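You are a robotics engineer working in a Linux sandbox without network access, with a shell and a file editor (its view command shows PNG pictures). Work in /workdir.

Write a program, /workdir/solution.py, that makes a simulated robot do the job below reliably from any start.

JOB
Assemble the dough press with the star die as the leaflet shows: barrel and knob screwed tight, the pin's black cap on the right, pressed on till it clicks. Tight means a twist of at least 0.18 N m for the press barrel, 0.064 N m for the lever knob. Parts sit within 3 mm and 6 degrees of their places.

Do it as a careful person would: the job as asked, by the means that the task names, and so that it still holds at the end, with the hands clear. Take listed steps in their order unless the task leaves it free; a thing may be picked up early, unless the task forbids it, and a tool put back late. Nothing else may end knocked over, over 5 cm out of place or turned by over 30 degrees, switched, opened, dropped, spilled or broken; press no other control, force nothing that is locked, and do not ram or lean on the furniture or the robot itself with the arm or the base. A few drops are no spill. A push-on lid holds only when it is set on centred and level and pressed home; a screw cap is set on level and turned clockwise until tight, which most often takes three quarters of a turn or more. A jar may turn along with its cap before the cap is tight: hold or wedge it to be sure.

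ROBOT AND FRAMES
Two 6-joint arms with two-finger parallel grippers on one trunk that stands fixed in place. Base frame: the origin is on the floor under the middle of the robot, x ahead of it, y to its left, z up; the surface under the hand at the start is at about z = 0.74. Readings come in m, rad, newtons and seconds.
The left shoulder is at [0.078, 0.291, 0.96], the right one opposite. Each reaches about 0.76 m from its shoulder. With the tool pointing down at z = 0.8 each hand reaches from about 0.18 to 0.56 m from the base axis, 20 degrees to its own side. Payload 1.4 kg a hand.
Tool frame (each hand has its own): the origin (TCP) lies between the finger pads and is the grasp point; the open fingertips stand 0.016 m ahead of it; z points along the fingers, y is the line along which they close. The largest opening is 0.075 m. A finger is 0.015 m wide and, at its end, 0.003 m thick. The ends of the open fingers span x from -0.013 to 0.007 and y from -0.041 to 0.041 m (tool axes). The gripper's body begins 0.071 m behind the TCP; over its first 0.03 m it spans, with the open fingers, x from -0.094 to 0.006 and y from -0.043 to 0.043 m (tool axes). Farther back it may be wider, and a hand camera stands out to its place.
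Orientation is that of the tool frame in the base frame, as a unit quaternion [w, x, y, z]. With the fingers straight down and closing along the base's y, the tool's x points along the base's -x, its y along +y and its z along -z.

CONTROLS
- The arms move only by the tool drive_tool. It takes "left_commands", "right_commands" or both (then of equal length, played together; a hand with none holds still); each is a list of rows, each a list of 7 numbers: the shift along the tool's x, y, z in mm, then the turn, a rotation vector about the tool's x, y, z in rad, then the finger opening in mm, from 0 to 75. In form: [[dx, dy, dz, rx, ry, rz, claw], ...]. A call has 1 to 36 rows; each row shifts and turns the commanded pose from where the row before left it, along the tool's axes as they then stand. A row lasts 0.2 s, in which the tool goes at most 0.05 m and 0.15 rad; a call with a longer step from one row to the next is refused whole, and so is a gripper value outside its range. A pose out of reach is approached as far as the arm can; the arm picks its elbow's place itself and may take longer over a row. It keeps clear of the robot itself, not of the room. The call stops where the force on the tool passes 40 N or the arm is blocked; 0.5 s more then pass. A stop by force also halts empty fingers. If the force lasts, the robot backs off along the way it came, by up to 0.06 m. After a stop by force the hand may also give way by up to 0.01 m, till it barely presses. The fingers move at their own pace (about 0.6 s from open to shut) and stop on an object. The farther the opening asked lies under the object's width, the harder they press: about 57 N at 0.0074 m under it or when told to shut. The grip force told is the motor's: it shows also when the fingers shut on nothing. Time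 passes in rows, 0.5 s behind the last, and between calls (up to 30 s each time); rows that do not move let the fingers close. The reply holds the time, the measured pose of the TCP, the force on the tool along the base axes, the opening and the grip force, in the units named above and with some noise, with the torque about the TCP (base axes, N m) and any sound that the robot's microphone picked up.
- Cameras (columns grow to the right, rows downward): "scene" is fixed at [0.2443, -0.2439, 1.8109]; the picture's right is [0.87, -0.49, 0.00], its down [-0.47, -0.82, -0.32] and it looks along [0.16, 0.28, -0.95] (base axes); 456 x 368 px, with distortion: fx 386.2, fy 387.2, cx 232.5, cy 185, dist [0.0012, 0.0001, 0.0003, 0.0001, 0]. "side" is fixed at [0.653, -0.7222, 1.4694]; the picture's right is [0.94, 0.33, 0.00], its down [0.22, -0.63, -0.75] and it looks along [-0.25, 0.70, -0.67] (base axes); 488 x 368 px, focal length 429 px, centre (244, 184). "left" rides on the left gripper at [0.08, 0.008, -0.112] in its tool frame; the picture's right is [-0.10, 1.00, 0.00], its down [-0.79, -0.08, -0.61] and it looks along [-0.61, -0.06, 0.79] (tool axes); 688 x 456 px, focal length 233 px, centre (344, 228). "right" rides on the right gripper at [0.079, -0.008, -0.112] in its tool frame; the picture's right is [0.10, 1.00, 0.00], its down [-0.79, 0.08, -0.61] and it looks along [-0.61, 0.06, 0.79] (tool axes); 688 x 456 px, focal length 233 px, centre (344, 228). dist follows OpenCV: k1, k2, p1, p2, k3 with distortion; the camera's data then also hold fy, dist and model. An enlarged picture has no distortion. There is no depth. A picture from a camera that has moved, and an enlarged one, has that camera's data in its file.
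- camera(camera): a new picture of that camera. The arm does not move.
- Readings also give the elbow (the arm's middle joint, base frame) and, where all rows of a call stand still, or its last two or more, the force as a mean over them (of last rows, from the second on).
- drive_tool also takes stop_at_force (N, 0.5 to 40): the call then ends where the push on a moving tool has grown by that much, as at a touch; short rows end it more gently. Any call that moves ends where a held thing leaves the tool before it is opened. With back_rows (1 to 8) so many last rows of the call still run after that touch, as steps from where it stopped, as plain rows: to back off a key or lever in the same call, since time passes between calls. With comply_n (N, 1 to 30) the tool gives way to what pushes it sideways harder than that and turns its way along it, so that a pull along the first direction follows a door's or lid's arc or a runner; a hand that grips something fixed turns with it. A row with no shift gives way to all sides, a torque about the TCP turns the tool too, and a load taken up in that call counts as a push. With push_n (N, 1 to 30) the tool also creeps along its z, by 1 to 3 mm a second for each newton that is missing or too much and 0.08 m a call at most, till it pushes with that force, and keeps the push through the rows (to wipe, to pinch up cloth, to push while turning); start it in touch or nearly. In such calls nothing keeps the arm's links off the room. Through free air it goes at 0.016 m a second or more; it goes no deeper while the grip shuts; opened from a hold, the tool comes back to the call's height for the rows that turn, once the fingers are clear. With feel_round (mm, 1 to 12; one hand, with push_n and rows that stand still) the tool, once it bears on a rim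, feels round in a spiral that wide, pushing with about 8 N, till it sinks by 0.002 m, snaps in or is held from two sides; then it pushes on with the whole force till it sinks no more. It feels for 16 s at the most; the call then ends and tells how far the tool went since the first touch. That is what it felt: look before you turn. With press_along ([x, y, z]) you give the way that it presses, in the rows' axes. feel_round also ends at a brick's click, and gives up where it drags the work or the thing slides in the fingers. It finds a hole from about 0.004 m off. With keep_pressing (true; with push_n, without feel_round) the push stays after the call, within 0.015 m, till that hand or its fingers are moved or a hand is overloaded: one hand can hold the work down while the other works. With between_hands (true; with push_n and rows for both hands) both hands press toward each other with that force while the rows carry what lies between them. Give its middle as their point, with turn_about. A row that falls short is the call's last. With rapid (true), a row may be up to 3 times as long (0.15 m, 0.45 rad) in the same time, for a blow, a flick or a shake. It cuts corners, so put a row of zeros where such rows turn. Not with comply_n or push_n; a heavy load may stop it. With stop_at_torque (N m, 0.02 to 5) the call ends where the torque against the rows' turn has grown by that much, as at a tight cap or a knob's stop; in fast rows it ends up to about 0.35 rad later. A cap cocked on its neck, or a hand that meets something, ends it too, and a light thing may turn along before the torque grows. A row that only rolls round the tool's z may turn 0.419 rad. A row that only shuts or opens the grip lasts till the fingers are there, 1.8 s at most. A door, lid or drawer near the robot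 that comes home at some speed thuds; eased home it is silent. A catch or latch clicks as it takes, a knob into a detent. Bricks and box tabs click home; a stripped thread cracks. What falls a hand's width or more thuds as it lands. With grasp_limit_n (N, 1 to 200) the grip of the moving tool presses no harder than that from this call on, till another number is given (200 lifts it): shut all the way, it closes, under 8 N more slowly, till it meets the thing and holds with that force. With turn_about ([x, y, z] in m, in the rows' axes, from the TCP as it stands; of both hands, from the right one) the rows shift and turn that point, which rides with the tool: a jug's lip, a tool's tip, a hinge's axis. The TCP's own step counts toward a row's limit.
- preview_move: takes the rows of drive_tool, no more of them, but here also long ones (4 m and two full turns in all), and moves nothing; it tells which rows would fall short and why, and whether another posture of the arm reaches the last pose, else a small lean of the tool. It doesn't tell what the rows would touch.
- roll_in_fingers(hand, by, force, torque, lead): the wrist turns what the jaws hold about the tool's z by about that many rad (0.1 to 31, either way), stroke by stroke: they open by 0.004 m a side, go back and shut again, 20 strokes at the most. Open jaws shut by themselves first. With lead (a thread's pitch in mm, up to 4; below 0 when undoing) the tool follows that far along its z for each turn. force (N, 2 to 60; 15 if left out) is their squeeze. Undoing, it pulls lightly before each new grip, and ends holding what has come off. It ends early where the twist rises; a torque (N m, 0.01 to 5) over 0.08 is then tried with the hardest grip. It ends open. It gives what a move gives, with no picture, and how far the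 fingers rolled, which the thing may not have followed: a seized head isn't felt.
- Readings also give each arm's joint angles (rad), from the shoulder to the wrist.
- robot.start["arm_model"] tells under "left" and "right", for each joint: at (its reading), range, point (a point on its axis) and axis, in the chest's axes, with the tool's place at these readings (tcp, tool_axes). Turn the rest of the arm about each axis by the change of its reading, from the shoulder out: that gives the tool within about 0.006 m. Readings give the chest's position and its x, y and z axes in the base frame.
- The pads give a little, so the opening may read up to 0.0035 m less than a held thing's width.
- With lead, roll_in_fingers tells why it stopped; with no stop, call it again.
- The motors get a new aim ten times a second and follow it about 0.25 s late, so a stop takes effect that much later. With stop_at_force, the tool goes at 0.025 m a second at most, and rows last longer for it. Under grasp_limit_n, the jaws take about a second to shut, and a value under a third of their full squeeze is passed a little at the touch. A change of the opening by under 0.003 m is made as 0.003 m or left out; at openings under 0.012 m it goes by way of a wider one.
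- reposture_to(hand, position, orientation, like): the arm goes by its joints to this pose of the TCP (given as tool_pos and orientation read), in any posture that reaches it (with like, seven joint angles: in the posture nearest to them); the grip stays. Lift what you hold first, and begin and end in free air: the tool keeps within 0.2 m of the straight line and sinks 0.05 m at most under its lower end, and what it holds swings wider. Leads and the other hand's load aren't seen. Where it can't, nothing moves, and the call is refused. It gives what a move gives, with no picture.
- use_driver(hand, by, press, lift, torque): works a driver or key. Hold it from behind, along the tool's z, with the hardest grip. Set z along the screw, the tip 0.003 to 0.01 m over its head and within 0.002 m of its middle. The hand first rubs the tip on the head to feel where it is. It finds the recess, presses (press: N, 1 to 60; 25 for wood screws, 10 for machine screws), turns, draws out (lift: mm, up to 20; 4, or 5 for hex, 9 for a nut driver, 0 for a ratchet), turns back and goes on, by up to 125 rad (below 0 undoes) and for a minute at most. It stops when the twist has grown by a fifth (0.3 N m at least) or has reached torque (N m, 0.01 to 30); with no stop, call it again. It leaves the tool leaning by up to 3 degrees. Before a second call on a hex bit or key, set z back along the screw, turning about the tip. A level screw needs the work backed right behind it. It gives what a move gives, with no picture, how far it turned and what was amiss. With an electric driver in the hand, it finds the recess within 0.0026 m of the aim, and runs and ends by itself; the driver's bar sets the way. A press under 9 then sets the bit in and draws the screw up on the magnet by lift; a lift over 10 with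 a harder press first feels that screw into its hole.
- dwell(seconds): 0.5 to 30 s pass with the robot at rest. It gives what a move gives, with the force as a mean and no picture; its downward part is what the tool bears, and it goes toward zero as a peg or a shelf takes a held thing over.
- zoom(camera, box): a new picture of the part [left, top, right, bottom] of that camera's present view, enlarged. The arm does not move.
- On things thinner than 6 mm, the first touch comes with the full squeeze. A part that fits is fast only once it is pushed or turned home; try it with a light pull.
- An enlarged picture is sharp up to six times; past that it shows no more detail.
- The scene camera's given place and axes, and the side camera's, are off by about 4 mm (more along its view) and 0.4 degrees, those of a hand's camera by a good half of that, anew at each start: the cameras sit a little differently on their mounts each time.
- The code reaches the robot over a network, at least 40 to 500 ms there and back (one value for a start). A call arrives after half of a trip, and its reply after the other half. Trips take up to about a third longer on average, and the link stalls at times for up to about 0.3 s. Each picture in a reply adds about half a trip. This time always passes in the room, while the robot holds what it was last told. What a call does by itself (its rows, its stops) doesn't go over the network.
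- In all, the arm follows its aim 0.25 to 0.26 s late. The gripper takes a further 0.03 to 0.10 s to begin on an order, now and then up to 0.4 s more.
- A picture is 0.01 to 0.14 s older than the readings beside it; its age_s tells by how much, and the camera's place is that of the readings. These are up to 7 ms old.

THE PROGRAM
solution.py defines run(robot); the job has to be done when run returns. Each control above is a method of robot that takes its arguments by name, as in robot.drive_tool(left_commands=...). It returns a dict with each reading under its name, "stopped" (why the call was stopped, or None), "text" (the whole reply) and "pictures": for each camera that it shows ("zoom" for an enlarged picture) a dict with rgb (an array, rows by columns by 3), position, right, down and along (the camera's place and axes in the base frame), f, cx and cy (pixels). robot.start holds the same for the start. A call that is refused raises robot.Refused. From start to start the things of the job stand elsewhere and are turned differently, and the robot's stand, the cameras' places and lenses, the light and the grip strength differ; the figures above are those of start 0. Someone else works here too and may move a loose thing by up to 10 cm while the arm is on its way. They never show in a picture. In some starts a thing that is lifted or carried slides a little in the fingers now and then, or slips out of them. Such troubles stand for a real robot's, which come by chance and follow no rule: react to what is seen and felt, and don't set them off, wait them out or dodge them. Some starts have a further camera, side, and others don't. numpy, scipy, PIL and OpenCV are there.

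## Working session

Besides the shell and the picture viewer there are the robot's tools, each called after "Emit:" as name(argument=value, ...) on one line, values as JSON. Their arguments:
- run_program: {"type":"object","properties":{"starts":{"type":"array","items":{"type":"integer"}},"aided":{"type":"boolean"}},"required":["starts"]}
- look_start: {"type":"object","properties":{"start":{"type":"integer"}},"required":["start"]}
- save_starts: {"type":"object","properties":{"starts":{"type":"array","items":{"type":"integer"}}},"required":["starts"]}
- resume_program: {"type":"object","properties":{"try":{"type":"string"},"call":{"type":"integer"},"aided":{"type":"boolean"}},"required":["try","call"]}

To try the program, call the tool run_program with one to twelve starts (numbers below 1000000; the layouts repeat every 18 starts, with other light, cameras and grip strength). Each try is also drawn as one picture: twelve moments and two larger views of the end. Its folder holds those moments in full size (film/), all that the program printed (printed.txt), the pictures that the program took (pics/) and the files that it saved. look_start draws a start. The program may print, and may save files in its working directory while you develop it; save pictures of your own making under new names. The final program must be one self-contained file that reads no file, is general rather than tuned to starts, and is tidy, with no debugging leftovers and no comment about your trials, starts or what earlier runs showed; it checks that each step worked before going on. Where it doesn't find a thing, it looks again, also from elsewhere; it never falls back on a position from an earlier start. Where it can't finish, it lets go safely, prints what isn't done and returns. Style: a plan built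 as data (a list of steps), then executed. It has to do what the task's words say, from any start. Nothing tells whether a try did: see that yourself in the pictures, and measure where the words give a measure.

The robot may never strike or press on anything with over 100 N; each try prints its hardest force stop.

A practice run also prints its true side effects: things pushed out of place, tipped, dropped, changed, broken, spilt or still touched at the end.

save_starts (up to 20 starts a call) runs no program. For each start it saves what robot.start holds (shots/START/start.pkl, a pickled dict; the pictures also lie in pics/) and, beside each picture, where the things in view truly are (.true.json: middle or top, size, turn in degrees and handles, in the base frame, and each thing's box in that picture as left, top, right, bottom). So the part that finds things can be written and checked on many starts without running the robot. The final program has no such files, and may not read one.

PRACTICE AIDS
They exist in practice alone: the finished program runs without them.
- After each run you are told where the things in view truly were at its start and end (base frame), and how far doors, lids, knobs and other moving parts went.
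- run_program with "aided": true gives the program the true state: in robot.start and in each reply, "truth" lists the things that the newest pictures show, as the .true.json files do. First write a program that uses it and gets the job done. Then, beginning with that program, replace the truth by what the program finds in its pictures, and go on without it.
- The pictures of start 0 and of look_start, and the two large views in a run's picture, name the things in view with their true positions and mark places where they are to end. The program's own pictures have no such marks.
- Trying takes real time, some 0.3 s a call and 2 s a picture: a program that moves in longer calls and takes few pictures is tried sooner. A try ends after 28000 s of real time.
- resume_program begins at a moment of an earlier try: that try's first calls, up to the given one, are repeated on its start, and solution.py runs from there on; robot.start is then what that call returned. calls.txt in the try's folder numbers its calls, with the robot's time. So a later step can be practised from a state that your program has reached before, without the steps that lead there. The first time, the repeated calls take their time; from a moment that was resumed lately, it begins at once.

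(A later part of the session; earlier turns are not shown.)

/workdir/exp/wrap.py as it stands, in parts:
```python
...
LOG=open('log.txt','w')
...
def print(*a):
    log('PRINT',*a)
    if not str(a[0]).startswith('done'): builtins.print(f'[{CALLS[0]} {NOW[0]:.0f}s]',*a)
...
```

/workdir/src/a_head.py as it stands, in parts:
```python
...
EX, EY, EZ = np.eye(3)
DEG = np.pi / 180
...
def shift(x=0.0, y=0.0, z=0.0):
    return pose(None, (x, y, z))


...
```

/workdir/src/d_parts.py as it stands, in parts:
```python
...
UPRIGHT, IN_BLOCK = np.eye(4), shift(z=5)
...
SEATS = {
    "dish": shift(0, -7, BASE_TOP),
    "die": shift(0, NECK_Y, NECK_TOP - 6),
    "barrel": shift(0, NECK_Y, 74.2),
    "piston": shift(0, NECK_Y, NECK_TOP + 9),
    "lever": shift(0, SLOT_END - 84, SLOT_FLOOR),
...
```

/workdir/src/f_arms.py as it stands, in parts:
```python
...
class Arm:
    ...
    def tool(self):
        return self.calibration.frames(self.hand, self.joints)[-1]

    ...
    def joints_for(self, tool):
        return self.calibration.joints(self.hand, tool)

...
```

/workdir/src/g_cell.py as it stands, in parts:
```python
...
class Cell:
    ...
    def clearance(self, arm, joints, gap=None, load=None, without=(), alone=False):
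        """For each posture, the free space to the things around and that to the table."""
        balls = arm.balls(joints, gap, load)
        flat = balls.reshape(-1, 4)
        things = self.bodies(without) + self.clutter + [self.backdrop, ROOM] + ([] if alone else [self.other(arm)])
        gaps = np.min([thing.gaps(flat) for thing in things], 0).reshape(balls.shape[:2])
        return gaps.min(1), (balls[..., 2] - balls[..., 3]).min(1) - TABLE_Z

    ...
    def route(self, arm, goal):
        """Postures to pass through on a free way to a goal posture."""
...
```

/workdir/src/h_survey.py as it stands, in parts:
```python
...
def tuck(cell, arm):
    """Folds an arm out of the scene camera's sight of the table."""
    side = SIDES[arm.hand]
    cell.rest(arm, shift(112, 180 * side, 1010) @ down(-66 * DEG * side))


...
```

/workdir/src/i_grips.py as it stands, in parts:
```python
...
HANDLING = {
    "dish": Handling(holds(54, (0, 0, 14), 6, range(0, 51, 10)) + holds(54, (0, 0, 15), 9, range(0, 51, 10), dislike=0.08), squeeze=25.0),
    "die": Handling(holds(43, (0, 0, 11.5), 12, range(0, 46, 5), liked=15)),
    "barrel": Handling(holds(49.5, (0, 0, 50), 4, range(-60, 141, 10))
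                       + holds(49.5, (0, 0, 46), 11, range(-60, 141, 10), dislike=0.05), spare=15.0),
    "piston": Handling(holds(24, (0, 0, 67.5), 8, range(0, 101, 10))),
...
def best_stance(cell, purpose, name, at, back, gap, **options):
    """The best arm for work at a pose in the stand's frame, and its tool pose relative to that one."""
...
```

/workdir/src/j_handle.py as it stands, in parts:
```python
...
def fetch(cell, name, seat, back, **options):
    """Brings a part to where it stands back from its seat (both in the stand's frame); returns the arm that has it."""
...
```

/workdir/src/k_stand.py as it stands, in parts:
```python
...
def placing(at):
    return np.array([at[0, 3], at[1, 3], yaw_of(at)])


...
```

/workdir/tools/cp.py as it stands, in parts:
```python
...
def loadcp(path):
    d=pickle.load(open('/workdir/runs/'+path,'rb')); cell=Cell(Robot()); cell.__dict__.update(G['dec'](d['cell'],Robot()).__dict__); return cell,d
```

```bash
cd /workdir; cat src/l_steps.py
```

```text
# ---------------------------------------------------------------- fitting parts

def standoff(arm, seat):
    """How far the held part still stands back from a seat along its axis."""
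    return carry(invert(seat) @ arm.tool, arm.tip)[2]


def slide(cell, arm, target, pace=2.0):
    """Takes the held part straight toward a pose, in or near touch."""
    cell.glide(arm, tool_for(arm, target), pace, arm.tip, free=False)
    cell.calibration.doubt_stand(0.7)


def wiggle(cell, arm, target, radius=3.0):
    """Presses the held part toward a pose while its foot is urged round in a circle."""
    angles = np.linspace(0, 3 * np.pi, 16)
    sizes = radius * np.minimum(np.sin(angles / 3) * 3, 1)
    tools = [tool_for(arm, target @ shift(r * np.cos(a), r * np.sin(a))) for r, a in zip(sizes, angles)]
    cell.move(arm, arm.joints_for(np.array(tools)))
    cell.calibration.doubt_stand(0.7)


SEARCH = [(0, 0), (0, 0)] + [(r * np.cos(a), r * np.sin(a)) for r, a in zip([1.6] * 4 + [2.8] * 6, np.arange(10) * 2.4)]


def line_up(cell, arm, seat, x, y, clear):
    """Brings the held part's foot just before a mouth that lies clear mm back from its seat. Returns the seat as seen."""
    found = align(cell, arm, seat @ shift(x, y, clear + 6)) @ seat
    cell.settle(arm, tool_for(arm, found @ shift(x, y, clear + 3)), 1.3, arm.tip)
    return found


def enter(cell, arm, seat, clear, depth=7.0):
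    """Leads the held part's foot into a mouth, seeking it if need be. Returns the seat as seen."""
    for x, y in SEARCH:
        found = line_up(cell, arm, seat, x, y, clear)
        for _ in range(2):
            slide(cell, arm, found @ shift(x, y, clear - depth))
            if standoff(arm, found) < clear - depth / 2:
                return found @ shift(x / 2, y / 2)
        cell.glide(arm, tool_for(arm, found @ shift(z=clear + 6)), about=arm.tip)
    raise Trouble(f"the {arm.part} does not go in")


def bottom(cell, arm, seat, beyond=3.0):
    """Slides the held part on toward a place beyond its seat; False if it sticks well before."""
    for _ in range(4):
        before = standoff(arm, seat)
        slide(cell, arm, seat @ shift(z=-beyond), 3.0 if before > 15 else 2.0)
        if standoff(arm, seat) + beyond < 4 or before - standoff(arm, seat) < 0.7:
            break
    return standoff(arm, seat) + beyond < 8


def mount(cell, arm, at):
    """Leaves the held part on the stand."""
    cell.mounted[arm.part] = at
    let_go(cell, arm, HANDLING[arm.part].slack)


def look_from(cell, place, way):
    """Takes an idle hand to where its camera sees a place on the stand from about one way; returns its arm."""
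    target, views = carry(cell.stand, place), []
    for arm in cell.arms.values():
        tools = viewpoints(cell, arm, target, (70, 110, 150))[0] if not arm.part and not arm.engaged else []
        for tool in tools:
            sight = (tool @ arm.mount)[:3, 3] - target
            views.append((angle_between(sight, cell.stand[:3, :3] @ way) + np.linalg.norm(sight) / 500, arm, tool))
    if not views:
        raise Trouble("no way to look at the press")
    _, arm, tool = views[np.argmin([view[0] for view in views] + 0.1 * cell.troubles * cell.random.random(len(views)))]
    approach(cell, arm, tool)
    arm.exit = None
    return arm


SEEN_FROM = {"dish": (0.6, -1, 0.7), "die": (0.3, -1, 1.2), "barrel": (0.5, -1, 1), "piston": (0.5, -1, 1),
             "lever": (-1, -0.5, 1), "pin": (-0.5, -1, 1.2), "cap": (0.5, -1, 1.2), "knob": (-1, -0.5, 0.6)}


def inspect(cell, name, arm=None, fits=lambda off: True, way=None):
    """Looks how a part sits, first with this arm as it stands. Returns the arm, and the part's pose relative to its seat.

    One that does not fit counts as loose again, and one that is not seen as lost.
    """
    expected, seen = cell.mounted[name], False
    for looser in (0, 0, 4)[arm is None:]:
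        arm = arm or look_from(cell, Body(SHAPES[name], expected).corners().mean(0), way or SEEN_FROM[name])
        cell.mounted[name] = expected
        seen = cell.see_mounted(arm, name, cell.see_stand(arm), looser=looser)
        off = invert(SEATS[name]) @ cell.mounted[name]
        if seen and fits(off):
            return arm, off
        arm = None
    at = cell.mounted.pop(name)
    if seen:
        cell.loose[name] = cell.stand @ at
    raise Trouble(f"the {name} does not sit right")


def within(across, low, high, tilt=4.0):
    """A test for a part's pose relative to its seat."""
    return lambda off: np.hypot(*off[:2, 3]) < across and low < off[2, 3] < high and angle_between(off[:3, 2], EZ) < tilt * DEG


def drop_in(cell, name, clear, depth=7.0, hover=20.0, rest=0.0, beyond=3.0):
    """Sets a round part into or onto the mouth that is clear mm above where it comes to rest."""
    arm, seat = None, SEATS[name] @ shift(z=rest)
    if name not in cell.mounted:
        arm = fetch(cell, name, seat, (clear + hover) * EZ)
        found = enter(cell, arm, seat, clear, depth)
        if not bottom(cell, arm, found, beyond):
            wiggle(cell, arm, found @ shift(z=max(standoff(arm, found) - 8, -beyond)), 2.0)
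            if not bottom(cell, arm, found, beyond):
                raise Trouble(f"the {name} sticks on its way in")
        mount(cell, arm, seat)
    inspect(cell, name, arm, within(2.5, rest - 3.5, rest + (2.2 if rest == 0 else 3.5)))


def nudge(cell, name, face):
    """Pushes a part home along the stand's y, with the fingertips on its face."""
    start, end = shift(y=min((cell.mounted[name] - SEATS[name])[1, 3], 0)) @ SEATS[name] @ face, SEATS[name] @ face
    arm, relative = best_stance(cell, f"push the {name}", "nudge", end, (start - end)[:3, 3] - 9 * EY, 0, without=[name])
    arm.claw = arm.opening = 0.0
    approach(cell, arm, cell.stand @ shift(0, -14, 20) @ start @ relative)
    stand = cell.see_stand(arm)
    cell.settle(arm, stand @ shift(y=-8) @ start @ relative)
    cell.mounted[name] = SEATS[name]
    cell.glide(arm, stand @ shift(y=-6) @ end @ relative, 5, free=False)
    for _ in range(2):
        cell.glide(arm, stand @ shift(y=1.5) @ end @ relative, 2, free=False)
    cell.calibration.doubt_stand(1.5)
    arm.exit = (stand @ shift(0, -35, 20) @ end @ relative)[:3, 3]
    withdraw(cell, arm)
    return arm


def slide_dish(cell):
    arm, start = None, shift(0, -68, BASE_TOP)
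    if "dish" not in cell.mounted:
        arm = fetch(cell, "dish", start, 35 * EZ)
        bottom(cell, arm, align(cell, arm, shift(z=7) @ start) @ start, 1.5)
        mount(cell, arm, start)
    for _ in range(4):
        _, off = inspect(cell, "dish", arm, lambda off: abs(off[0, 3]) < 7 and within(90, -3, 3)(off))
        if np.hypot(*off[:2, 3]) < 2.3:
            return
        arm = nudge(cell, "dish", shift(y=-27))
    raise Trouble("the dish does not reach its stop")


def lay_lever(cell):
    """Lowers the lever into the slot and slides it against the slot's end, where the holes line up."""
    arm, short = None, SEATS["lever"] @ shift(y=-4)
    if "lever" not in cell.mounted:
        arm = fetch(cell, "lever", short, 45 * EZ)
        slide(cell, arm, enter(cell, arm, short, 25, 9) @ shift(z=8), 3)
        found = cell.see_stand(arm) @ short
        check_load(cell, arm)
        slide(cell, arm, found @ shift(z=0.5))
        for _ in range(2):
            slide(cell, arm, found @ shift(y=5.5))
        mount(cell, arm, SEATS["lever"])
    for _ in range(4):
        arm, off = inspect(cell, "lever", arm, lambda off: within(12, -3, 3)(off) and abs(carry(off, 72 * EY)[2]) < 2)
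        if off[1, 3] > -1.0:
            return
        arm, off = inspect(cell, "lever")
        if off[1, 3] > -1.0:
            return
        arm = nudge(cell, "lever", shift(y=-84))
    raise Trouble("the lever does not reach the end of the slot")


def straining(arm, posture, force, about=(0, 0, 0)):
    """Aims that lead softly to where the arm, held at a posture, exerts a force."""
    strain = arm.strain(posture, force, about)
    return np.linspace(arm.aim, posture + strain + arm.lag.at(np.sign(strain) * (np.abs(strain) > 0.004) * 0.7), 4)[1:]


def hold_post(cell):
    """The right hand takes the post from the right and leans on it."""
    handling, back = HANDLING["post"], np.array([35.0, 0, 25])
    arm, relative = best_stance(cell, "hold the post", "post", UPRIGHT, back, handling.wide, hand="right")
    arm.claw = arm.opening = handling.wide
    approach(cell, arm, cell.stand @ shift(*back) @ relative)
    stand = cell.see_stand(arm)
    close_on(cell, arm, "post", relative, lambda: stand)
    cell.drive({arm: straining(arm, arm.joints, -8 * EZ)})
    cell.calibration.doubt_stand(2)
    return arm


def advance_pin(cell, arm):
    """Pushes the pin through the post and the lever step by step, till the fingertips are at the post."""
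    seat, stalls = SEATS["pin"], 0
    found, best = line_up(cell, arm, seat, 0, 0, PIN_SHAFT), PIN_SHAFT
    while stalls < len(SEARCH):
        x, y = SEARCH[stalls]
        before = standoff(arm, found)
        target = found @ shift(x, y, max(before - 11, 1))
        slide(cell, arm, target)
        if before - standoff(arm, found) < 5 and before > 12:
            wiggle(cell, arm, found @ shift(z=standoff(arm, found) - 7))
        found = cell.see_stand(arm) @ seat
        check_load(cell, arm, may_be_hidden=standoff(arm, found) < 30)
        now = standoff(arm, found)
        if now < 6.5 or 0 < before - now < 1 and now < 11:
            return now
        if now < best - 2.5:
            best, stalls = now, 0
        elif before - now < 3:
            stalls += 1
            cell.glide(arm, tool_for(arm, found @ shift(*SEARCH[stalls % len(SEARCH)], now + 5)), about=arm.tip, free=False)
    cell.doubted.add("lever")
    raise Trouble("the pin does not go through")


def insert_pin(cell):
    arm = None
    if "pin" not in cell.mounted:
        arm = fetch(cell, "pin", shift(-3) @ SEATS["pin"], -66 * EX, hand="left")
        helper = hold_post(cell)
        mount_at = SEATS["pin"] @ shift(z=advance_pin(cell, arm))
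        arm.exit = arm.tool[:3, 3] - 26 * cell.stand[:3, 0]
        mount(cell, arm, mount_at)
        let_go(cell, helper, helper.opening)
    inspect(cell, "pin", arm, within(3, -3, 14, 6))


FINGER_EDGE = np.array([5.5, 0, 16])


def lean_on_pin(cell, arm, tool):
    for _ in range(2):
        cell.glide(arm, tool, 2, FINGER_EDGE, free=False)
    cell.relax(arm)
    cell.calibration.doubt_stand(1.5)


def touch_pin(cell):
    """The left fingertips push the pin's head against the post and stay on it. Returns the arm."""
    seat = SEATS["pin"]
    out = max((invert(seat) @ cell.mounted["pin"])[2, 3], 0)
    arm, relative = best_stance(cell, "press on the pin", "press", seat, -(22 + out) * EX, 0, without=["pin"], hand="left")
    arm.claw = arm.opening = 0.0
    approach(cell, arm, cell.stand @ shift(-22 - out) @ seat @ relative)
    found = cell.see_stand(arm) @ seat
    cell.settle(arm, found @ shift(z=out + 6) @ relative, about=FINGER_EDGE)
    lean_on_pin(cell, arm, found @ shift(z=-2.5) @ relative)
    cell.mounted["pin"] = seat
    return arm


def start_cap(cell, right, left):
    """Slides the cap over the pin's tip. Where it misses, the pin and the left fingertips give way before it."""
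    clear, touching = PIN_SHAFT - 2 * POST_HALF, left.tool
    for x, y in SEARCH:
        found = line_up(cell, right, SEATS["cap"], x, y, clear)
        slide(cell, right, found @ shift(x, y, 2))
        if standoff(right, found) + carry(touching - left.tool, FINGER_EDGE) @ found[:3, 2] < 7:
            slide(cell, right, found @ shift(z=-1))
            cell.relax(right)
            return
        cell.glide(right, tool_for(right, found @ shift(z=clear + 6)), about=right.tip, free=False)
        lean_on_pin(cell, left, shift(*found[:3, 2]) @ touching)
    raise Trouble("the cap does not go onto the pin")


def squeeze(cell, left, right, tip):
    """Both hands press toward each other along the pin, harder and harder, till it clicks or one of them slides off."""
    axis, presses = cell.stand[:3, 0], [(left, left.joints, FINGER_EDGE, 1), (right, right.joints, tip, -1)]
    for force in (3, 6, 9, 12, 15, 18, 21, 23):
        stopped = cell.drive({arm: straining(arm, posture, sign * force * axis, about) for arm, posture, about, sign in presses})
        drifts = [carry(tool_at(arm.hand, arm.joints) - tool_at(arm.hand, posture), about) for arm, posture, about, _ in presses]
        if heard_click(cell) or stopped or np.linalg.norm(np.cross(drifts, axis), axis=1).max() > 7:
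            break
    cell.drive({arm: np.linspace(arm.aim, posture + arm.lag.at(0), 7)[1:] for arm, posture, _, _ in presses})
    cell.calibration.doubt_stand(2)


def press_cap(cell):
    """The right hand presses the cap onto the pin, against the left one on its head."""
    seat, slack, cell.heard = SEATS["cap"], HANDLING["cap"].slack, ""
    if "cap" in cell.mounted:
        right, relative = best_stance(cell, "take the cap", "cap", shift(3) @ seat, 28 * EX, slack, without=["cap"], hand="right")
        right.claw = right.opening = slack
        approach(cell, right, cell.stand @ shift(31) @ seat @ relative)
        left = touch_pin(cell)
        found = cell.see_stand(right) @ shift(3) @ seat
        close_on(cell, right, "cap", relative, lambda: found)
        tip = invert(relative)[:3, 3]
    else:
        right = fetch(cell, "cap", shift(3) @ seat, 28 * EX, hand="right")
        left = touch_pin(cell)
        start_cap(cell, right, left)
        tip, cell.mounted["cap"], right.opening = right.tip, seat, slack
        right.part, right.load = None, None
    squeeze(cell, left, right, tip)
    for arm in (right, left):
        withdraw(cell, arm)
    if not heard_click(cell):
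        inspect(cell, "cap", right, within(3, -3, 12, 10))
        raise Trouble("the cap did not click")


def heard_click(cell):
    return any(word in line for line in cell.heard.splitlines() if "heard" in line for word in ("snap", "click"))


# ---------------------------------------------------------------- screwing

class Thread:
    """How a part is screwed on: the squeeze and the push (N), the twist that counts as tight (N m) and the most strokes."""

    def __init__(self, squeeze, push, twist, strokes):
        self.squeeze, self.push, self.twist, self.strokes = squeeze, push, twist, strokes


# The turn in one row: while a part is still high on its thread, when it is nearly down, and once it has become stiff.
BRISK, STEADY, SLOW = 0.11, 0.07, 0.035
THREADS = {"barrel": Thread(25, 8, 0.27, 16), "knob": Thread(20, 4, 0.15, 34)}


def stroke_plan(cell, name):
    """The arm, its tool pose relative to a part and the angle of the longest easy clockwise stroke."""
    handling, at, best = HANDLING[name], cell.stand @ shift(*cell.mounted[name][:3, 3]), (0, None)
    tools = at @ ROLLS[None] @ handling.holds[:, None]
    for arm in (arm for arm in cell.arms.values() if not arm.part):
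        marks = rate_stances(cell, arm, tools, 12 * EZ, handling.slack, [name])
        marks *= 1 - 0.05 * min(cell.troubles, 4) * cell.random.random((len(marks), 1))
        for count in range(4, 12):
            runs = np.min([np.roll(marks, -i, 1) for i in range(count)], 0)
            runs = np.where(runs > 0, runs + 0.05 * count - 2 * handling.dislike[:, None], 0)
            hold, first = np.unravel_index(runs.argmax(), runs.shape)
            if runs.max() > best[0]:
                best = runs.max(), (arm, invert(at) @ tools[hold, first], (count - 1) * 15 * DEG)
    return best[1]


def arc(arm, at, relative, start, end, step):
    """Postures that take the tool round an upright axis, clockwise for growing angles."""
    angles = np.linspace(start, end, int(abs(end - start) / step) + 2)[1:]
    return arm.joints_for(at @ turns(EZ, -angles) @ relative)


def stroke(cell, arm, at, span, thread, step=STEADY):
    """Turns the gripped part about the upright axis of a pose and presses it down.

    Returns the angle turned, and whether the twist has risen to the tight one.
    """
    relative, about, stiff = invert(at) @ arm.tool, carry(invert(arm.tool), at[:3, 3]), False
    marks = np.linspace(0, span, 2 if step == BRISK else 4)
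    for start, end in zip(marks, marks[1:]):
        path = arc(arm, at, relative, start, end, step)
        aims = arm.lead(path)[0] + [arm.strain(joints, -thread.push * EZ, about) for joints in np.r_[[arm.joints], path]]
        if start == 0:
            cell.drive({arm: np.linspace(arm.aim, aims[0], 4)[1:]})
            easy = arm.torque[2]
        stopped = cell.drive({arm: aims[1:]}, stop_at_torque=thread.twist)
        if stopped and "torque" not in stopped:
            raise Trouble(f"the {arm.hand} arm was stopped: {stopped}")
        stiff = bool(stopped) or arm.torque[2] - easy > thread.twist + 0.05
        if stiff:
            break
    cell.relax(arm)
    cell.calibration.doubt_stand(2.5)
    return -yaw_of(invert(at) @ arm.tool @ invert(relative)), stiff


def seat_of(cell, name):
    """Where a part belongs in the stand's frame; the knob follows the lever, which has some play."""
    return shift(*carry(cell.mounted["lever"], STUD)) if name == "knob" else SEATS[name]


def see_threaded(cell, arm, name):
    """The pose of a part on its thread as this hand sees it, and its height over its seat."""
    view = cell.look(arm, [Body(SHAPES[part], cell.stand @ at) for part, at in [("stand", UPRIGHT), *cell.mounted.items()]])
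    stand, height = cell.see_stand(arm, view), (cell.mounted[name] - seat_of(cell, name))[2, 3]
    if name == "knob":
        cell.see_mounted(arm, "lever", stand, view)
    seat = seat_of(cell, name)
    cell.mounted[name] = seat @ shift(z=height)
    if not (height > 3 and cell.see_mounted(arm, name, stand, view) or cell.see_mounted(arm, name, stand)):
        withdraw(cell, arm)
        inspect(cell, name, None, within(9, -5, 16, 8))
        raise Trouble(f"the {name} is not seen between the fingers")
    return stand @ shift(*cell.mounted[name][:3, 3]), (cell.mounted[name] - seat)[2, 3]


def screw_tight(cell, name):
    """Turns a part stroke by stroke till it is down and a fresh stroke meets the tight twist at once."""
    thread, at = THREADS[name], cell.stand @ shift(*cell.mounted[name][:3, 3])
    arm, relative, span = planned(f"turn the {name}", lambda: stroke_plan(cell, name))
    arm.claw = arm.opening = HANDLING[name].slack
    approach(cell, arm, shift(z=25) @ at @ relative)
    stiff = False
    for _ in range(thread.strokes):
        at, height = see_threaded(cell, arm, name)
        if np.linalg.norm((at @ relative - arm.tool)[:3, 3]) > 1.5:
            cell.settle(arm, at @ relative)
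        cell.set_claw(arm, 0.0, grasp_limit_n=thread.squeeze)
        if not holds_width(arm, HANDLING[name].widths).any():
            raise Trouble(f"the fingers missed the {name}")
        angle, stiff = stroke(cell, arm, at, span, thread, SLOW if stiff else STEADY if height < 2.3 else BRISK)
        arm.exit = arm.tool[:3, 3] + 30 * EZ
        if stiff and angle < 20 * DEG and height < 2.5:
            withdraw(cell, arm)
            return
        cell.set_claw(arm, arm.opening)
        cell.move(arm, arc(arm, at, relative, angle, 0, 0.12), free=True)
    raise Trouble(f"the {name} does not get tight")


def start_knob(cell):
    """Sets the knob on the stud and gives it a first turn before letting go, so that it cannot topple."""
    arm = None
    if "knob" not in cell.mounted:
        arm = fetch(cell, "knob", seat_of(cell, "knob") @ shift(z=4), 30 * EZ, sweep=8)
        align(cell, arm, seat_of(cell, "knob") @ shift(z=22))
        cell.see_mounted(arm, "lever", cell.see_stand(arm))
        seat = seat_of(cell, "knob")
        bottom(cell, arm, enter(cell, arm, seat @ shift(z=4), 6.7, 4))
        cell.relax(arm)
        stroke(cell, arm, pose(None, carry(arm.tool, arm.tip)), 120 * DEG, THREADS["knob"])
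        arm.exit = arm.tool[:3, 3] + 30 * EZ
        mount(cell, arm, seat @ shift(z=7))
    inspect(cell, "knob", arm, within(9, -4, 12, 6))


def centre_lever(cell):
    """Takes the lever by its knob to the middle of its play."""
    for _ in range(4):
        if abs(carry(inspect(cell, "lever", way=(0, -0.6, 1))[1], STUD)[0]) < 1.5:
            return
        handling, cell.mounted["knob"] = HANDLING["knob"], seat_of(cell, "knob")
        arm, relative = best_stance(cell, "take the knob", "knob", cell.mounted["knob"], 25 * EZ, handling.slack, without=["knob"])
        arm.claw = arm.opening = handling.slack
        approach(cell, arm, cell.stand @ shift(z=25) @ cell.mounted["knob"] @ relative)
        close_on(cell, arm, "knob", relative, lambda: see_threaded(cell, arm, "knob")[0], 15.0)
        middle = cell.see_stand(arm) @ shift(0, *cell.mounted["knob"][1:3, 3])
        cell.settle(arm, middle @ relative, 0.8)
        cell.mounted["lever"], cell.mounted["knob"] = SEATS["lever"], SEATS["knob"]
        let_go(cell, arm, handling.slack)
    raise Trouble("the lever does not stay in the middle")


def seat_pin(cell):
    """Takes up the pin's play, so that its head lies against the post."""
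    arm = None
    for _ in range(3):
        arm, off = inspect(cell, "pin", arm)
        if off[2, 3] < 1.5:
            return
        arm = touch_pin(cell)
        withdraw(cell, arm)
    raise Trouble("the pin's head stands off")
```

```bash
cd /workdir; cat tools/cp.py tools/dev.sh tools/lg.sh exp/wrap.py; cat tools/fake.py; ls runs/031_start8 | head -40
```

```text
# load a checkpoint into the offline harness
from fake import *
import re
src=open('/workdir/exp/wrap.py').read()
exec(src[src.index('def dec('):src.index('def save(')],G)
def loadcp(path):
    d=pickle.load(open('/workdir/runs/'+path,'rb')); cell=Cell(Robot()); cell.__dict__.update(G['dec'](d['cell'],Robot()).__dict__); return cell,d
#!/bin/bash
# dev.sh LAST [checkpoint]
cd /workdir; r=None; [ -n "$2" ] && r="'/workdir/runs/$2'"
echo "LAST=$1; RESUME=$r" > /tmp/opts.py
python3 tools/build.py /tmp/opts.py exp/wrap.py && cd /tmp && python3 -c "import sys; sys.path.insert(0,'/workdir'); sys.dont_write_bytecode=True; import solution"
#!/bin/bash
# lg.sh run from to [f]   log between calls; with f also good fits
awk -v a=$2 -v b=$3 '{n=substr($1,2)+0; if(n>=a&&n<=b) print}' /workdir/runs/$1/log.txt | if [ -z "$4" ]; then grep -v -E "fit [0-9]+_[a-z_-]+ ok|locate$"; else grep -v "locate$" | sed -E 's/ sd \[[^]]*\]//'; fi | grep -v "PRINT done" | sed -E 's/ +/ /g; s/\[ /[/g; s/ \]/]/g; s/ -> None//' | cut -c1-190
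import pickle, time, os, sys, traceback, builtins
from PIL import Image
np.set_printoptions(precision=2,suppress=True,linewidth=200)
LOG=open('log.txt','w')
NOW=[0.0]; CALLS=[0]; TRUTH={}; NPIC=[0]; CPU0=time.process_time()
def log(*a): builtins.print(f'[{CALLS[0]} {NOW[0]:.0f}s]',*a,file=LOG,flush=True)
def print(*a):
    log('PRINT',*a)
    if not str(a[0]).startswith('done'): builtins.print(f'[{CALLS[0]} {NOW[0]:.0f}s]',*a)
def v6(v): return (np.array(v)*[1,1,1,1/DEG,1/DEG,1/DEG]).round(1)
NAMES={'stand':'press stand','dish':'catch dish','die':'star die','barrel':'press barrel','piston':'press piston','lever':'press lever','block':'pin block','cap':'pin cap','knob':'lever knob','pin':'pivot pin','noodle die':'noodle die'}
class Spy:
    def __init__(s,r):
        s.r=r; s.start=r.start; s.Refused=r.Refused; s.take(r.start)
    def take(s,rep):
        if 'time_s' in rep: NOW[0]=rep['time_s']
        for t in rep.get('truth') or []:
            old=TRUTH.get(t['name']); TRUTH[t['name']]=t
            if old and 'centre' in t:
                d=1000*np.linalg.norm(np.subtract(t['centre'],old['centre'])); held=[NAMES.get(a.part) for a in CELL[0].arms.values()] if CELL else []
                if d>4 and t['name'] not in held: log('  TRUE-MOVE',t['name'],f'{d:.0f} mm to',(1000*np.array(t['centre'])).round(),'tilt',t.get('tilt'))
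    def __getattr__(s,n):
        f=getattr(s.r,n)
        def call(**k):
            CALLS[0]+=1; rep=f(**k); s.take(rep)
            if rep.get('stopped'): log('STOP',n,rep['stopped'][:140])
            for line in rep.get('text','').split('\n'):
                if n not in('camera','zoom') and not line.startswith(('left','right','time','chest','truth','stopped in','stops so far')) and line.strip(): log('  text:',line[:200])
            if n=='drive_tool':
                builtins.print(CALLS[0],{x:y for x,y in k.items() if 'commands' not in x},*[f"{h} n{len(k[h+'_commands'])} claw {k[h+'_commands'][-1][6]:.0f} pos {1000*np.array(rep[h+'_tool_pos'])} F {np.array(rep[h+'_force'])} T {np.array(rep[h+'_torque'])} gap {1000*rep[h+'_finger_gap']:.1f} grip {rep[h+'_grasp_force']}" for h in SIDES if h+'_commands' in k],file=MOVES,flush=True)
            return rep
        return call
MOVES=open('moves.txt','w'); CELL=[]
def draw(view,body,others):
    im=view.rgb.clip(0,255).astype(np.uint8)
    o=Outline(view,body,list(others),4,4.0)
    if len(o.points):
        g,m=o.nearest(np.zeros(len(o.points)),1.5)
        for p,mm,w in zip(o.pixels,m,o.worth):
            cv2.circle(im,tuple(np.rint(p*16).astype(int)),14,((0,255,0) if w==1 else (0,255,255)) if mm>0.25 else (255,0,255),-1,cv2.LINE_AA,4)
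    return im
os.makedirs('fits',exist_ok=True); NFIT=[0]
def shape_name(shapes):
    for n,sh in SHAPES.items():
        if sh is shapes: return n
        if len(shapes)==1 and shapes[0] is sh[-1]: return n+'-'
    return ('hand',float(shapes[-2].corners[:,1].min()*2))
_fit=Fit.__init__
def fit_init(s,views,body,modes,others=(),*a,**k):
    _fit(s,views,body,modes,others,*a,**k)
    name=shape_name(body.shapes); NFIT[0]+=1; tag=f'{NFIT[0]:04d}_{name}'.replace(' ','_')
    log('     fit',tag,'ok ' if s.good else 'BAD',f'sup {s.support:.2f} cov {s.cover:.2f} n {s.count} f {views[0].f[0]:.0f}','moved',v6(step_between(body.at,s.at)),'sd',v6(np.sqrt(np.diag(s.remaining))),sys._getframe(1).f_code.co_name)
    v=views[0]
    pickle.dump(dict(call=getattr(v,'call',None),at=v.at,f=v.f,centre=v.centre,table=v.table,name=name,guess=body.at,modes=modes,result=s.at,others=[(shape_name(o.shapes),o.at) for o in others]),open(f'fits/{tag}.pkl','wb'))
Fit.__init__=fit_init
_picture=Cell.picture
def picture(s,*a,**k):
    v=_picture(s,*a,**k); v.call=CALLS[0]; return v
Cell.picture=picture; BASE=[0]
def brief(x):
    if isinstance(x,Arm): return x.hand
    if isinstance(x,(str,int,bool)) or x is None: return str(x)
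    if isinstance(x,(float,np.floating)): return f'{x:.2f}'
    if isinstance(x,np.ndarray): return str(v6(np.r_[x[:3,3],rotvec(x)])) if x.shape==(4,4) else str(x.round(1)) if x.size<7 else '..'
    if isinstance(x,tuple): return '('+', '.join(map(brief,x))+')'
    if isinstance(x,Haul): return f'<{x.name} {x.arm.hand} hold {x.hold} mark {x.mark:.2f} rest {None if x.rest is None else x.rest[:3,3].round()}>'
    return '' if isinstance(x,Cell) else '..'
DEPTH=[0]
def trace(name,args=True):
    f=globals()[name]
    def g(*a,**k):
        DEPTH[0]+=1
        try: r=f(*a,**k)
        finally: DEPTH[0]-=1
        extra=''
        if name in('slide','wiggle'): extra='off '+str(carry(invert(a[2])@a[1].tool,a[1].tip).round(1))
        if name=='stroke': extra=f'T {a[1].torque} angle {r[0]/DEG:.0f}'
        log(' '*DEPTH[0],name,*[brief(x) for x in a if not(isinstance(x,np.ndarray) and x.shape==(4,4))],'->',brief(r),extra); return r
    globals()[name]=g
for _n in TRACED if 'TRACED' in globals() else 'plan_haul pick put_down carry_stand start_cap squeeze survey enter bottom slide wiggle inspect nudge hold_post advance_pin touch_pin stroke_plan stroke see_threaded look_from make_room'.split():
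    if _n in globals(): trace(_n)
_tr=Trouble.__init__
def tr_init(s,*a):
    _tr(s,*a); log('TROUBLE',a[0],'<'.join(f.name for f in traceback.extract_stack()[-2::-1] if f.name not in('g','step','run','planned') and f.name[0] not in '_<'))
Trouble.__init__=tr_init
def enc(x):
    if isinstance(x,Spy): return ('spy',)
    if isinstance(x,Calibration) and enc.cal: return ('cal',)
    if isinstance(x,list) and x and any(x is s for s in SHAPES.values()): return ('shapes',shape_name(x))
    if type(x).__name__ in globals() and type(x).__module__==Cell.__module__:
        if isinstance(x,Calibration): enc.cal=True
        return ('obj',type(x).__name__,{k:enc(v) for k,v in vars(x).items()})
    if isinstance(x,dict): return ('dict',{k:enc(v) for k,v in x.items()})
    if isinstance(x,list): return ('list',[enc(v) for v in x])
    return ('raw',x)
def dec(t,spy):
    if t[0]=='spy': return spy
    if t[0]=='cal': return dec.cal
    if t[0]=='shapes': return SHAPES[t[1]]
    if t[0]=='dict': return {k:dec(v,spy) for k,v in t[1].items()}
    if t[0]=='list': return [dec(v,spy) for v in t[1]]
    if t[0]=='raw': return t[1]
    c=globals()[t[1]]; o=c.__new__(c)
    if t[1]=='Calibration': dec.cal=o
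    o.__dict__.update({k:dec(v,spy) for k,v in t[2].items()}); return o
def save(cell,i):
    enc.cal=False
    pickle.dump(dict(cell=enc(cell),calls=CALLS[0],step=i,truth=TRUTH),open(f'cp_{CALLS[0]}.pkl','wb'))
def true_report(cell):
    s=TRUTH.get('press stand')
    if not s: return
    S=on_table(*1000*np.array(s['centre'][:2]),s['yaw']*DEG)
    log('  true stand',placing(S)*[1,1,1/DEG],'believed',placing(cell.stand)*[1,1,1/DEG],*[f"{n} {carry(invert(S),1000*np.array(TRUTH[NAMES[n]]['centre'])).round(1)}" for n in list(cell.mounted)[-2:] if NAMES[n] in TRUTH])
_run=run
def run(robot):
    spy=Spy(robot); skip=set(); _Cell=Cell.__init__
    if RESUME:
        d=pickle.load(open(RESUME,'rb')); spy.start=pickle.load(open(os.path.dirname(RESUME)+'/start.pkl','rb')); CALLS[0]=d['calls']; TRUTH.update(d['truth']); skip=set(range(d['step']))
    pickle.dump(spy.start,open('start.pkl','wb'))
    def init(s,r):
        _Cell(s,r); CELL.append(s)
        if RESUME: s.__dict__.update(dec(d['cell'],spy).__dict__)
    Cell.__init__=init
    for i,entry in enumerate(PLAN):
        def step(cell,i=i,action=entry[2],**o):
            if i in skip or i>LAST and i<len(PLAN)-1: return skip.discard(i)
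            log('STEP',i,PLAN[i][0],f'cpu {time.process_time()-CPU0:.0f}'); save(cell,i)
            action(cell,**o); true_report(cell)
        PLAN[i]=(*entry[:2],step,*entry[3:])
    try: _run(spy)
    except Exception:
        log(traceback.format_exc()); builtins.print(traceback.format_exc()[-900:])
    builtins.print('end',CALLS[0],f'{NOW[0]:.0f}s cpu {time.process_time()-CPU0:.0f}')
# offline dry run of the plan with a perfect robot
from bp import *
import sys,time,traceback
import lib
G=vars(lib)
START=pickle.load(open('/workdir/shots/0/start.pkl','rb'))
class Robot:
    start=START
    class Refused(Exception): pass
ROWS=[0]; LOG=[]
def note(*a): LOG.append(' '.join(map(str,a)))
def drive(self,aims,**o):
    if not all(np.isfinite(p).all() and joint_room(p).min()>-0.15 for p in aims.values()): raise Trouble("a move leads out of reach")
    n=0
    for arm,p in aims.items():
        p=arm.paced(p); n=max(n,len(p)); arm.aim=p[-1]
        if 'stop_at_torque' in o:
            self.strokes+=1
            if self.strokes>9: arm.aim=arm.joints; return 'torque'
        arm.joints=p[-1]; arm.gap=arm.claw if arm.claw>0 else (self.width if self.width else 0)
    ROWS[0]+=n+3
    if len(aims)==2: self.heard+='heard: snap'
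def set_claw(self,arm,claw,**o):
    arm.claw=claw; arm.gap=claw if claw>0 else self.width; ROWS[0]+=6
Cell.drive=drive; Cell.set_claw=set_claw; Cell.width=0; Cell.strokes=0
Lag.at=lambda s,signs: np.zeros(6)*signs
Arm.strain=lambda s,*a,**k: np.zeros(6)
Cell.look=lambda s,*a,**k: None
Cell.see_stand=lambda s,arm,view=None: s.stand
Cell.see_loose=lambda s,arm,name,doubt=5: s.loose[name]
def see_mounted(s,arm,name,stand,view=None,looser=0):
    if name in('barrel','knob') and s.strokes>6: s.mounted[name]=seat_of(s,name)
    return True
Cell.see_mounted=see_mounted
Cell.see_load=lambda s,arm: True
G['holds_width']=lambda arm,w: np.array([True])
class FScan:
    def __init__(s,cell,arm=None): pass
    def update(s): pass
    def map_backdrop(s): pass
    def map_clutter(s): pass
G['Scan']=FScan
def wrap_fn(name,fmt):
    f=G[name]
    def g(*a,**k):
        t=time.time(); r=f(*a,**k); note('  ',name,fmt(r,*a,**k),f'{time.time()-t:.1f}s'); return r
    G[name]=g
wrap_fn('plan_haul',lambda r,cell,name,seat=None: r and f'{name} {r.arm.hand} hold {r.hold} mark {r.mark:.2f} rest {None if r.rest is None else r.rest[:3,3].round()}')
wrap_fn('carry_stand',lambda r,cell,arm,hold,path: f'{arm.hand} hold {hold} {path[0]*[1,1,1/DEG]} -> {path[-1]*[1,1,1/DEG]}')
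wrap_fn('stand_routes',lambda r,cell,plan: r and f'{r[0][0]:.1f} {r[0][2]}')
wrap_fn('stroke_plan',lambda r,cell,name: r and f'{name} {r[0].hand} {r[2]/DEG:.0f}')
_st=G['screw_tight']
_route=Cell.route
def route(s,arm,goal):
    t=time.time(); r=_route(s,arm,goal)
    if time.time()-t>1.5: note('   route',arm.hand,len(r),f'{time.time()-t:.1f}s')
    return r
Cell.route=route
def make(n):
    d=pickle.load(open(f'/workdir/view/lay{n}.pkl','rb')); cell=Cell(Robot())
    cell.calibration.set_stand(d['stand'],1); cell.lost_stand=False; cell.loose=dict(d['loose']); cell.backdrop.foot=d['foot']; cell.inland=d['inland']
    cell.clutter=[Body([Convex('white',c)],np.eye(4)) for c in d['clutter']]
    return cell
def dry(n,verbose=True):
    cell=make(n); LOG.clear(); ROWS[0]=0; t0=time.time(); bad=[]
    for words,part,action,options in PLAN:
        for tr in range(4):
            cell.troubles=tr; t=time.time(); r0=ROWS[0]
            if action is _st: cell.strokes=0
            try:
                if tr: recover(cell,last)
                action(cell,**options); note('done',words[:30],f'{time.time()-t:.1f}s cpu {0.2*(ROWS[0]-r0):.0f}s'); break
            except Trouble as e:
                last=e; tb=traceback.extract_tb(e.__traceback__); note('TROUBLE',words[:30],e,'<'.join(f.name for f in tb[::-1])); bad.append(LOG[-1])
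        else:
            bad.append('GAVE UP'); break
    print('LAYOUT',n,f'cpu {time.time()-t0:.0f}s move {0.2*ROWS[0]:.0f}s stand',placing(cell.stand)*[1,1,1/DEG], 'carries',sum('carry_stand' in l for l in LOG),'rests',sum('plan_haul' in l and 'None' not in l for l in LOG),flush=True)
    print('\n'.join(LOG if verbose else bad),flush=True)
    return cell
if __name__=='__main__':
    for a in sys.argv[1:]:
        if a!='-q': dry(int(a),'-q' not in sys.argv)
calls.txt
cp_0.pkl
cp_118.pkl
cp_131.pkl
cp_156.pkl
cp_182.pkl
cp_260.pkl
cp_293.pkl
cp_348.pkl
cp_360.pkl
cp_44.pkl
cp_57.pkl
cp_72.pkl
cp_82.pkl
film
film.png
fits
log.txt
moves.txt
pics
printed.txt
solution.py
start.pkl
```

```bash
cd /workdir; tools/lg.sh 031_start8 340 400; cat > tools/r1.py <<'E'
from cp import *
cell,d=loadcp('031_start8/cp_348.pkl')
print(d['step'],placing(cell.stand)*[1,1,1/DEG],list(cell.mounted),{k:v[:3,3].round() for k,v in cell.loose.items()})
arm = fetch(cell, "pin", shift(-3) @ SEATS["pin"], -66 * EX, hand="left")
print('\n'.join(LOG))
handling, back = HANDLING["post"], np.array([35.0, 0, 25])
r, relative = best_stance(cell, "hold the post", "post", UPRIGHT, back, handling.wide, hand="right")
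r.claw=handling.wide
goal=r.joints_for(cell.stand @ shift(*back) @ relative)
print('start',r.joints,cell.clearance(r,np.array([r.joints,goal])),cell.clearance(r,np.array([r.joints,goal]),alone=True))
print('goal',goal, r.tool[:3,3], (cell.stand @ shift(*back) @ relative)[:3,3])
for k in range(5):
    try: print(len(cell.route(r,goal)))
    except Trouble as t: print(t)
E
tools/py tools/r1.py
```

```text
[341 518s] slide left off [-0.6 73.3 0.3]
[342 519s] slide left off [-0.8 71.9 0.6]
[343 521s] slide left off [0.2 71. 1.1]
[348 525s] inspect lever left .. -> (left, [0.3 -0.5 -0. -0.1 0.4 0.]) 
[348 525s] true stand [467. 33. -93.] believed [460.57 24.56 -93.53] piston [0.4 -8. 130.] lever [0.7 6. 184.]
[348 525s] STEP 9 push the pin in from the left cpu 24
[349 525s] plan_haul pin .. -> <pin left hold 7 mark 0.64 rest None> 
[351 529s] fit 0143_pin- BAD sup 0.05 cov 0.33 n 171 f 699 moved [-4.6 3.5 -0.2 -0. -0. 0.] sd [0.8 0.5 0.8 0.2 0.2 5.] sight
[351 529s] TROUBLE the pin is not where it was see_loose<see<close_on<pick<fetch<insert_pin
[351 529s] PRINT trouble with 'push the pin in from the left': the pin is not where it was
[358 539s] survey .. 
[360 539s] STEP 9 push the pin in from the left cpu 25
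[369 550s] survey .. 
[369 550s] plan_haul pin .. -> <pin left hold 7 mark 0.63 rest None> 
[378 564s] pick <pin left hold 7 mark 0.63 rest None> 
[379 570s] TROUBLE no free way for the right arm route<go<travel<approach<hold_post<insert_pin
[379 570s] PRINT trouble with 'push the pin in from the left': no free way for the right arm
[383 576s] survey .. 
[383 576s] plan_haul pin 
[383 576s] TROUBLE no way to put the pin aside set_aside<empty_hands<recover
[383 576s] PRINT trouble with 'push the pin in from the left': no way to put the pin aside
[386 580s] survey .. 
[386 580s] plan_haul pin 
[386 580s] TROUBLE no way to put the pin aside set_aside<empty_hands<make_room<recover
[386 580s] PRINT trouble with 'push the pin in from the left': no way to put the pin aside
[389 583s] survey .. 
[389 583s] plan_haul pin 
[389 583s] TROUBLE no way to put the pin aside set_aside<empty_hands<make_room<recover
[389 583s] PRINT trouble with 'push the pin in from the left': no way to put the pin aside
[392 587s] survey .. 
[392 587s] plan_haul pin 
[392 587s] TROUBLE no way to put the pin aside set_aside<empty_hands<make_room<recover
[392 587s] PRINT trouble with 'push the pin in from the left': no way to put the pin aside
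[395 590s] survey .. 
[395 590s] plan_haul pin 
[395 590s] TROUBLE no way to put the pin aside set_aside<empty_hands<make_room<recover
[395 590s] PRINT trouble with 'push the pin in from the left': no way to put the pin aside
[397 594s] plan_haul pin 
[397 594s] TROUBLE no way to put the pin aside set_aside<give_up
[397 594s] PRINT while letting go: no way to put the pin aside
[398 598s] PRINT not done: push the pin in from the left; press the cap on from the right till it clicks; set the knob on the stud; screw the knob tight; centre the lever; push the pin's hea
python3.13: can't open file '/workdir/tools/tools/r1.py': [Errno 2] No such file or directory
```

```bash
cd /workdir; tools/py r1.py
```

```text
9 [460.57  24.56 -93.53] ['dish', 'die', 'barrel', 'piston', 'lever'] {'block': array([359., 128., 740.]), 'pin': array([375., 145., 745.]), 'cap': array([ 360., -149.,  740.]), 'knob': array([336., -81., 740.]), 'noodle die': array([ 271., -208.,  740.])}
   plan_haul pin left hold 7 mark 0.64 rest None 0.2s
start [-0.17 -0.31  0.37  1.41  0.01 -0.17] (array([25.  , 11.09]), array([251.21,  35.75])) (array([25.  , 11.09]), array([251.21,  35.75]))
goal [ 0.27  0.89 -0.03 -0.37  1.19 -0.44] [ 217.72 -342.5  1008.08] [537.46 -18.65 868.06]
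2
2
2
2
2
```

```bash
cd /workdir; cat > tools/r1.py <<'E'
from cp import *
cell,d=loadcp('031_start8/cp_360.pkl')
cell.troubles=1
print(d['step'],placing(cell.stand)*[1,1,1/DEG],list(cell.mounted),{k:v[:3,3].round() for k,v in cell.loose.items()})
cell.loose.setdefault('pin',shift(359,128,745))
for a in cell.arms.values(): tuck(cell,a)
arm = fetch(cell, "pin", shift(-3) @ SEATS["pin"], -66 * EX, hand="left")
print('\n'.join(LOG))
handling, back = HANDLING["post"], np.array([35.0, 0, 25])
for k in range(8):
    r, relative = best_stance(cell, "hold the post", "post", UPRIGHT, back, handling.wide, hand="right")
    r.claw=handling.wide
    goal=r.joints_for(cell.stand @ shift(*back) @ relative)
    print('start',r.joints,cell.clearance(r,np.array([r.joints,goal])),cell.clearance(r,np.array([r.joints,goal]),alone=True))
    print('goal',goal, r.tool[:3,3], (cell.stand @ shift(*back) @ relative)[:3,3])
    for k in range(3):
        try: print(len(cell.route(r,goal)))
        except Trouble as t: print(t)
E
tools/py r1.py
```

```text
9 [460.57  24.56 -93.53] ['dish', 'die', 'barrel', 'piston', 'lever'] {'block': array([359., 128., 740.]), 'cap': array([ 360., -149.,  740.]), 'knob': array([336., -81., 740.]), 'noodle die': array([ 271., -208.,  740.])}
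   plan_haul pin left hold 7 mark 0.63 rest None 0.2s
start [ 1.16 -0.37  0.43  1.51 -0.    0.01] (array([25.  , 11.09]), array([251.39,  35.75])) (array([25.  , 11.09]), array([251.39,  35.75]))
goal [ 0.27  0.89 -0.03 -0.37  1.19 -0.44] [ 105.63 -188.06 1007.5 ] [537.46 -18.65 868.06]
4
3
4
start [ 1.16 -0.37  0.43  1.51 -0.    0.01] (array([25.  , 11.09]), array([251.39,  35.75])) (array([25.  , 11.09]), array([251.39,  35.75]))
goal [ 0.27  0.89 -0.03 -0.37  1.19 -0.44] [ 105.63 -188.06 1007.5 ] [537.46 -18.65 868.06]
4
3
4
start [ 1.16 -0.37  0.43  1.51 -0.    0.01] (array([25.  , 11.09]), array([251.39,  35.75])) (array([25.  , 11.09]), array([251.39,  35.75]))
goal [ 0.27  0.89 -0.03 -0.37  1.19 -0.44] [ 105.63 -188.06 1007.5 ] [537.46 -18.65 868.06]
4
4
3
start [ 1.16 -0.37  0.43  1.51 -0.    0.01] (array([25.  , 11.09]), array([251.39,  35.75])) (array([25.  , 11.09]), array([251.39,  35.75]))
goal [ 0.27  0.89 -0.03 -0.37  1.19 -0.44] [ 105.63 -188.06 1007.5 ] [537.46 -18.65 868.06]
3
3
4
start [ 1.16 -0.37  0.43  1.51 -0.    0.01] (array([25.  , 11.09]), array([251.39,  35.75])) (array([25.  , 11.09]), array([251.39,  35.75]))
goal [ 0.27  0.89 -0.03 -0.37  1.19 -0.44] [ 105.63 -188.06 1007.5 ] [537.46 -18.65 868.06]
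3
3
3
start [ 1.16 -0.37  0.43  1.51 -0.    0.01] (array([25.  , 11.09]), array([251.39,  35.75])) (array([25.  , 11.09]), array([251.39,  35.75]))
goal [ 0.27  0.89 -0.03 -0.37  1.19 -0.44] [ 105.63 -188.06 1007.5 ] [537.46 -18.65 868.06]
3
4
4
start [ 1.16 -0.37  0.43  1.51 -0.    0.01] (array([25.  , 11.09]), array([251.39,  35.75])) (array([25.  , 11.09]), array([251.39,  35.75]))
goal [ 0.27  0.89 -0.03 -0.37  1.19 -0.44] [ 105.63 -188.06 1007.5 ] [537.46 -18.65 868.06]
3
4
4
start [ 1.16 -0.37  0.43  1.51 -0.    0.01] (array([25.  , 11.09]), array([251.39,  35.75])) (array([25.  , 11.09]), array([251.39,  35.75]))
goal [ 0.27  0.89 -0.03 -0.37  1.19 -0.44] [ 105.63 -188.06 1007.5 ] [537.46 -18.65 868.06]
4
4
3
```

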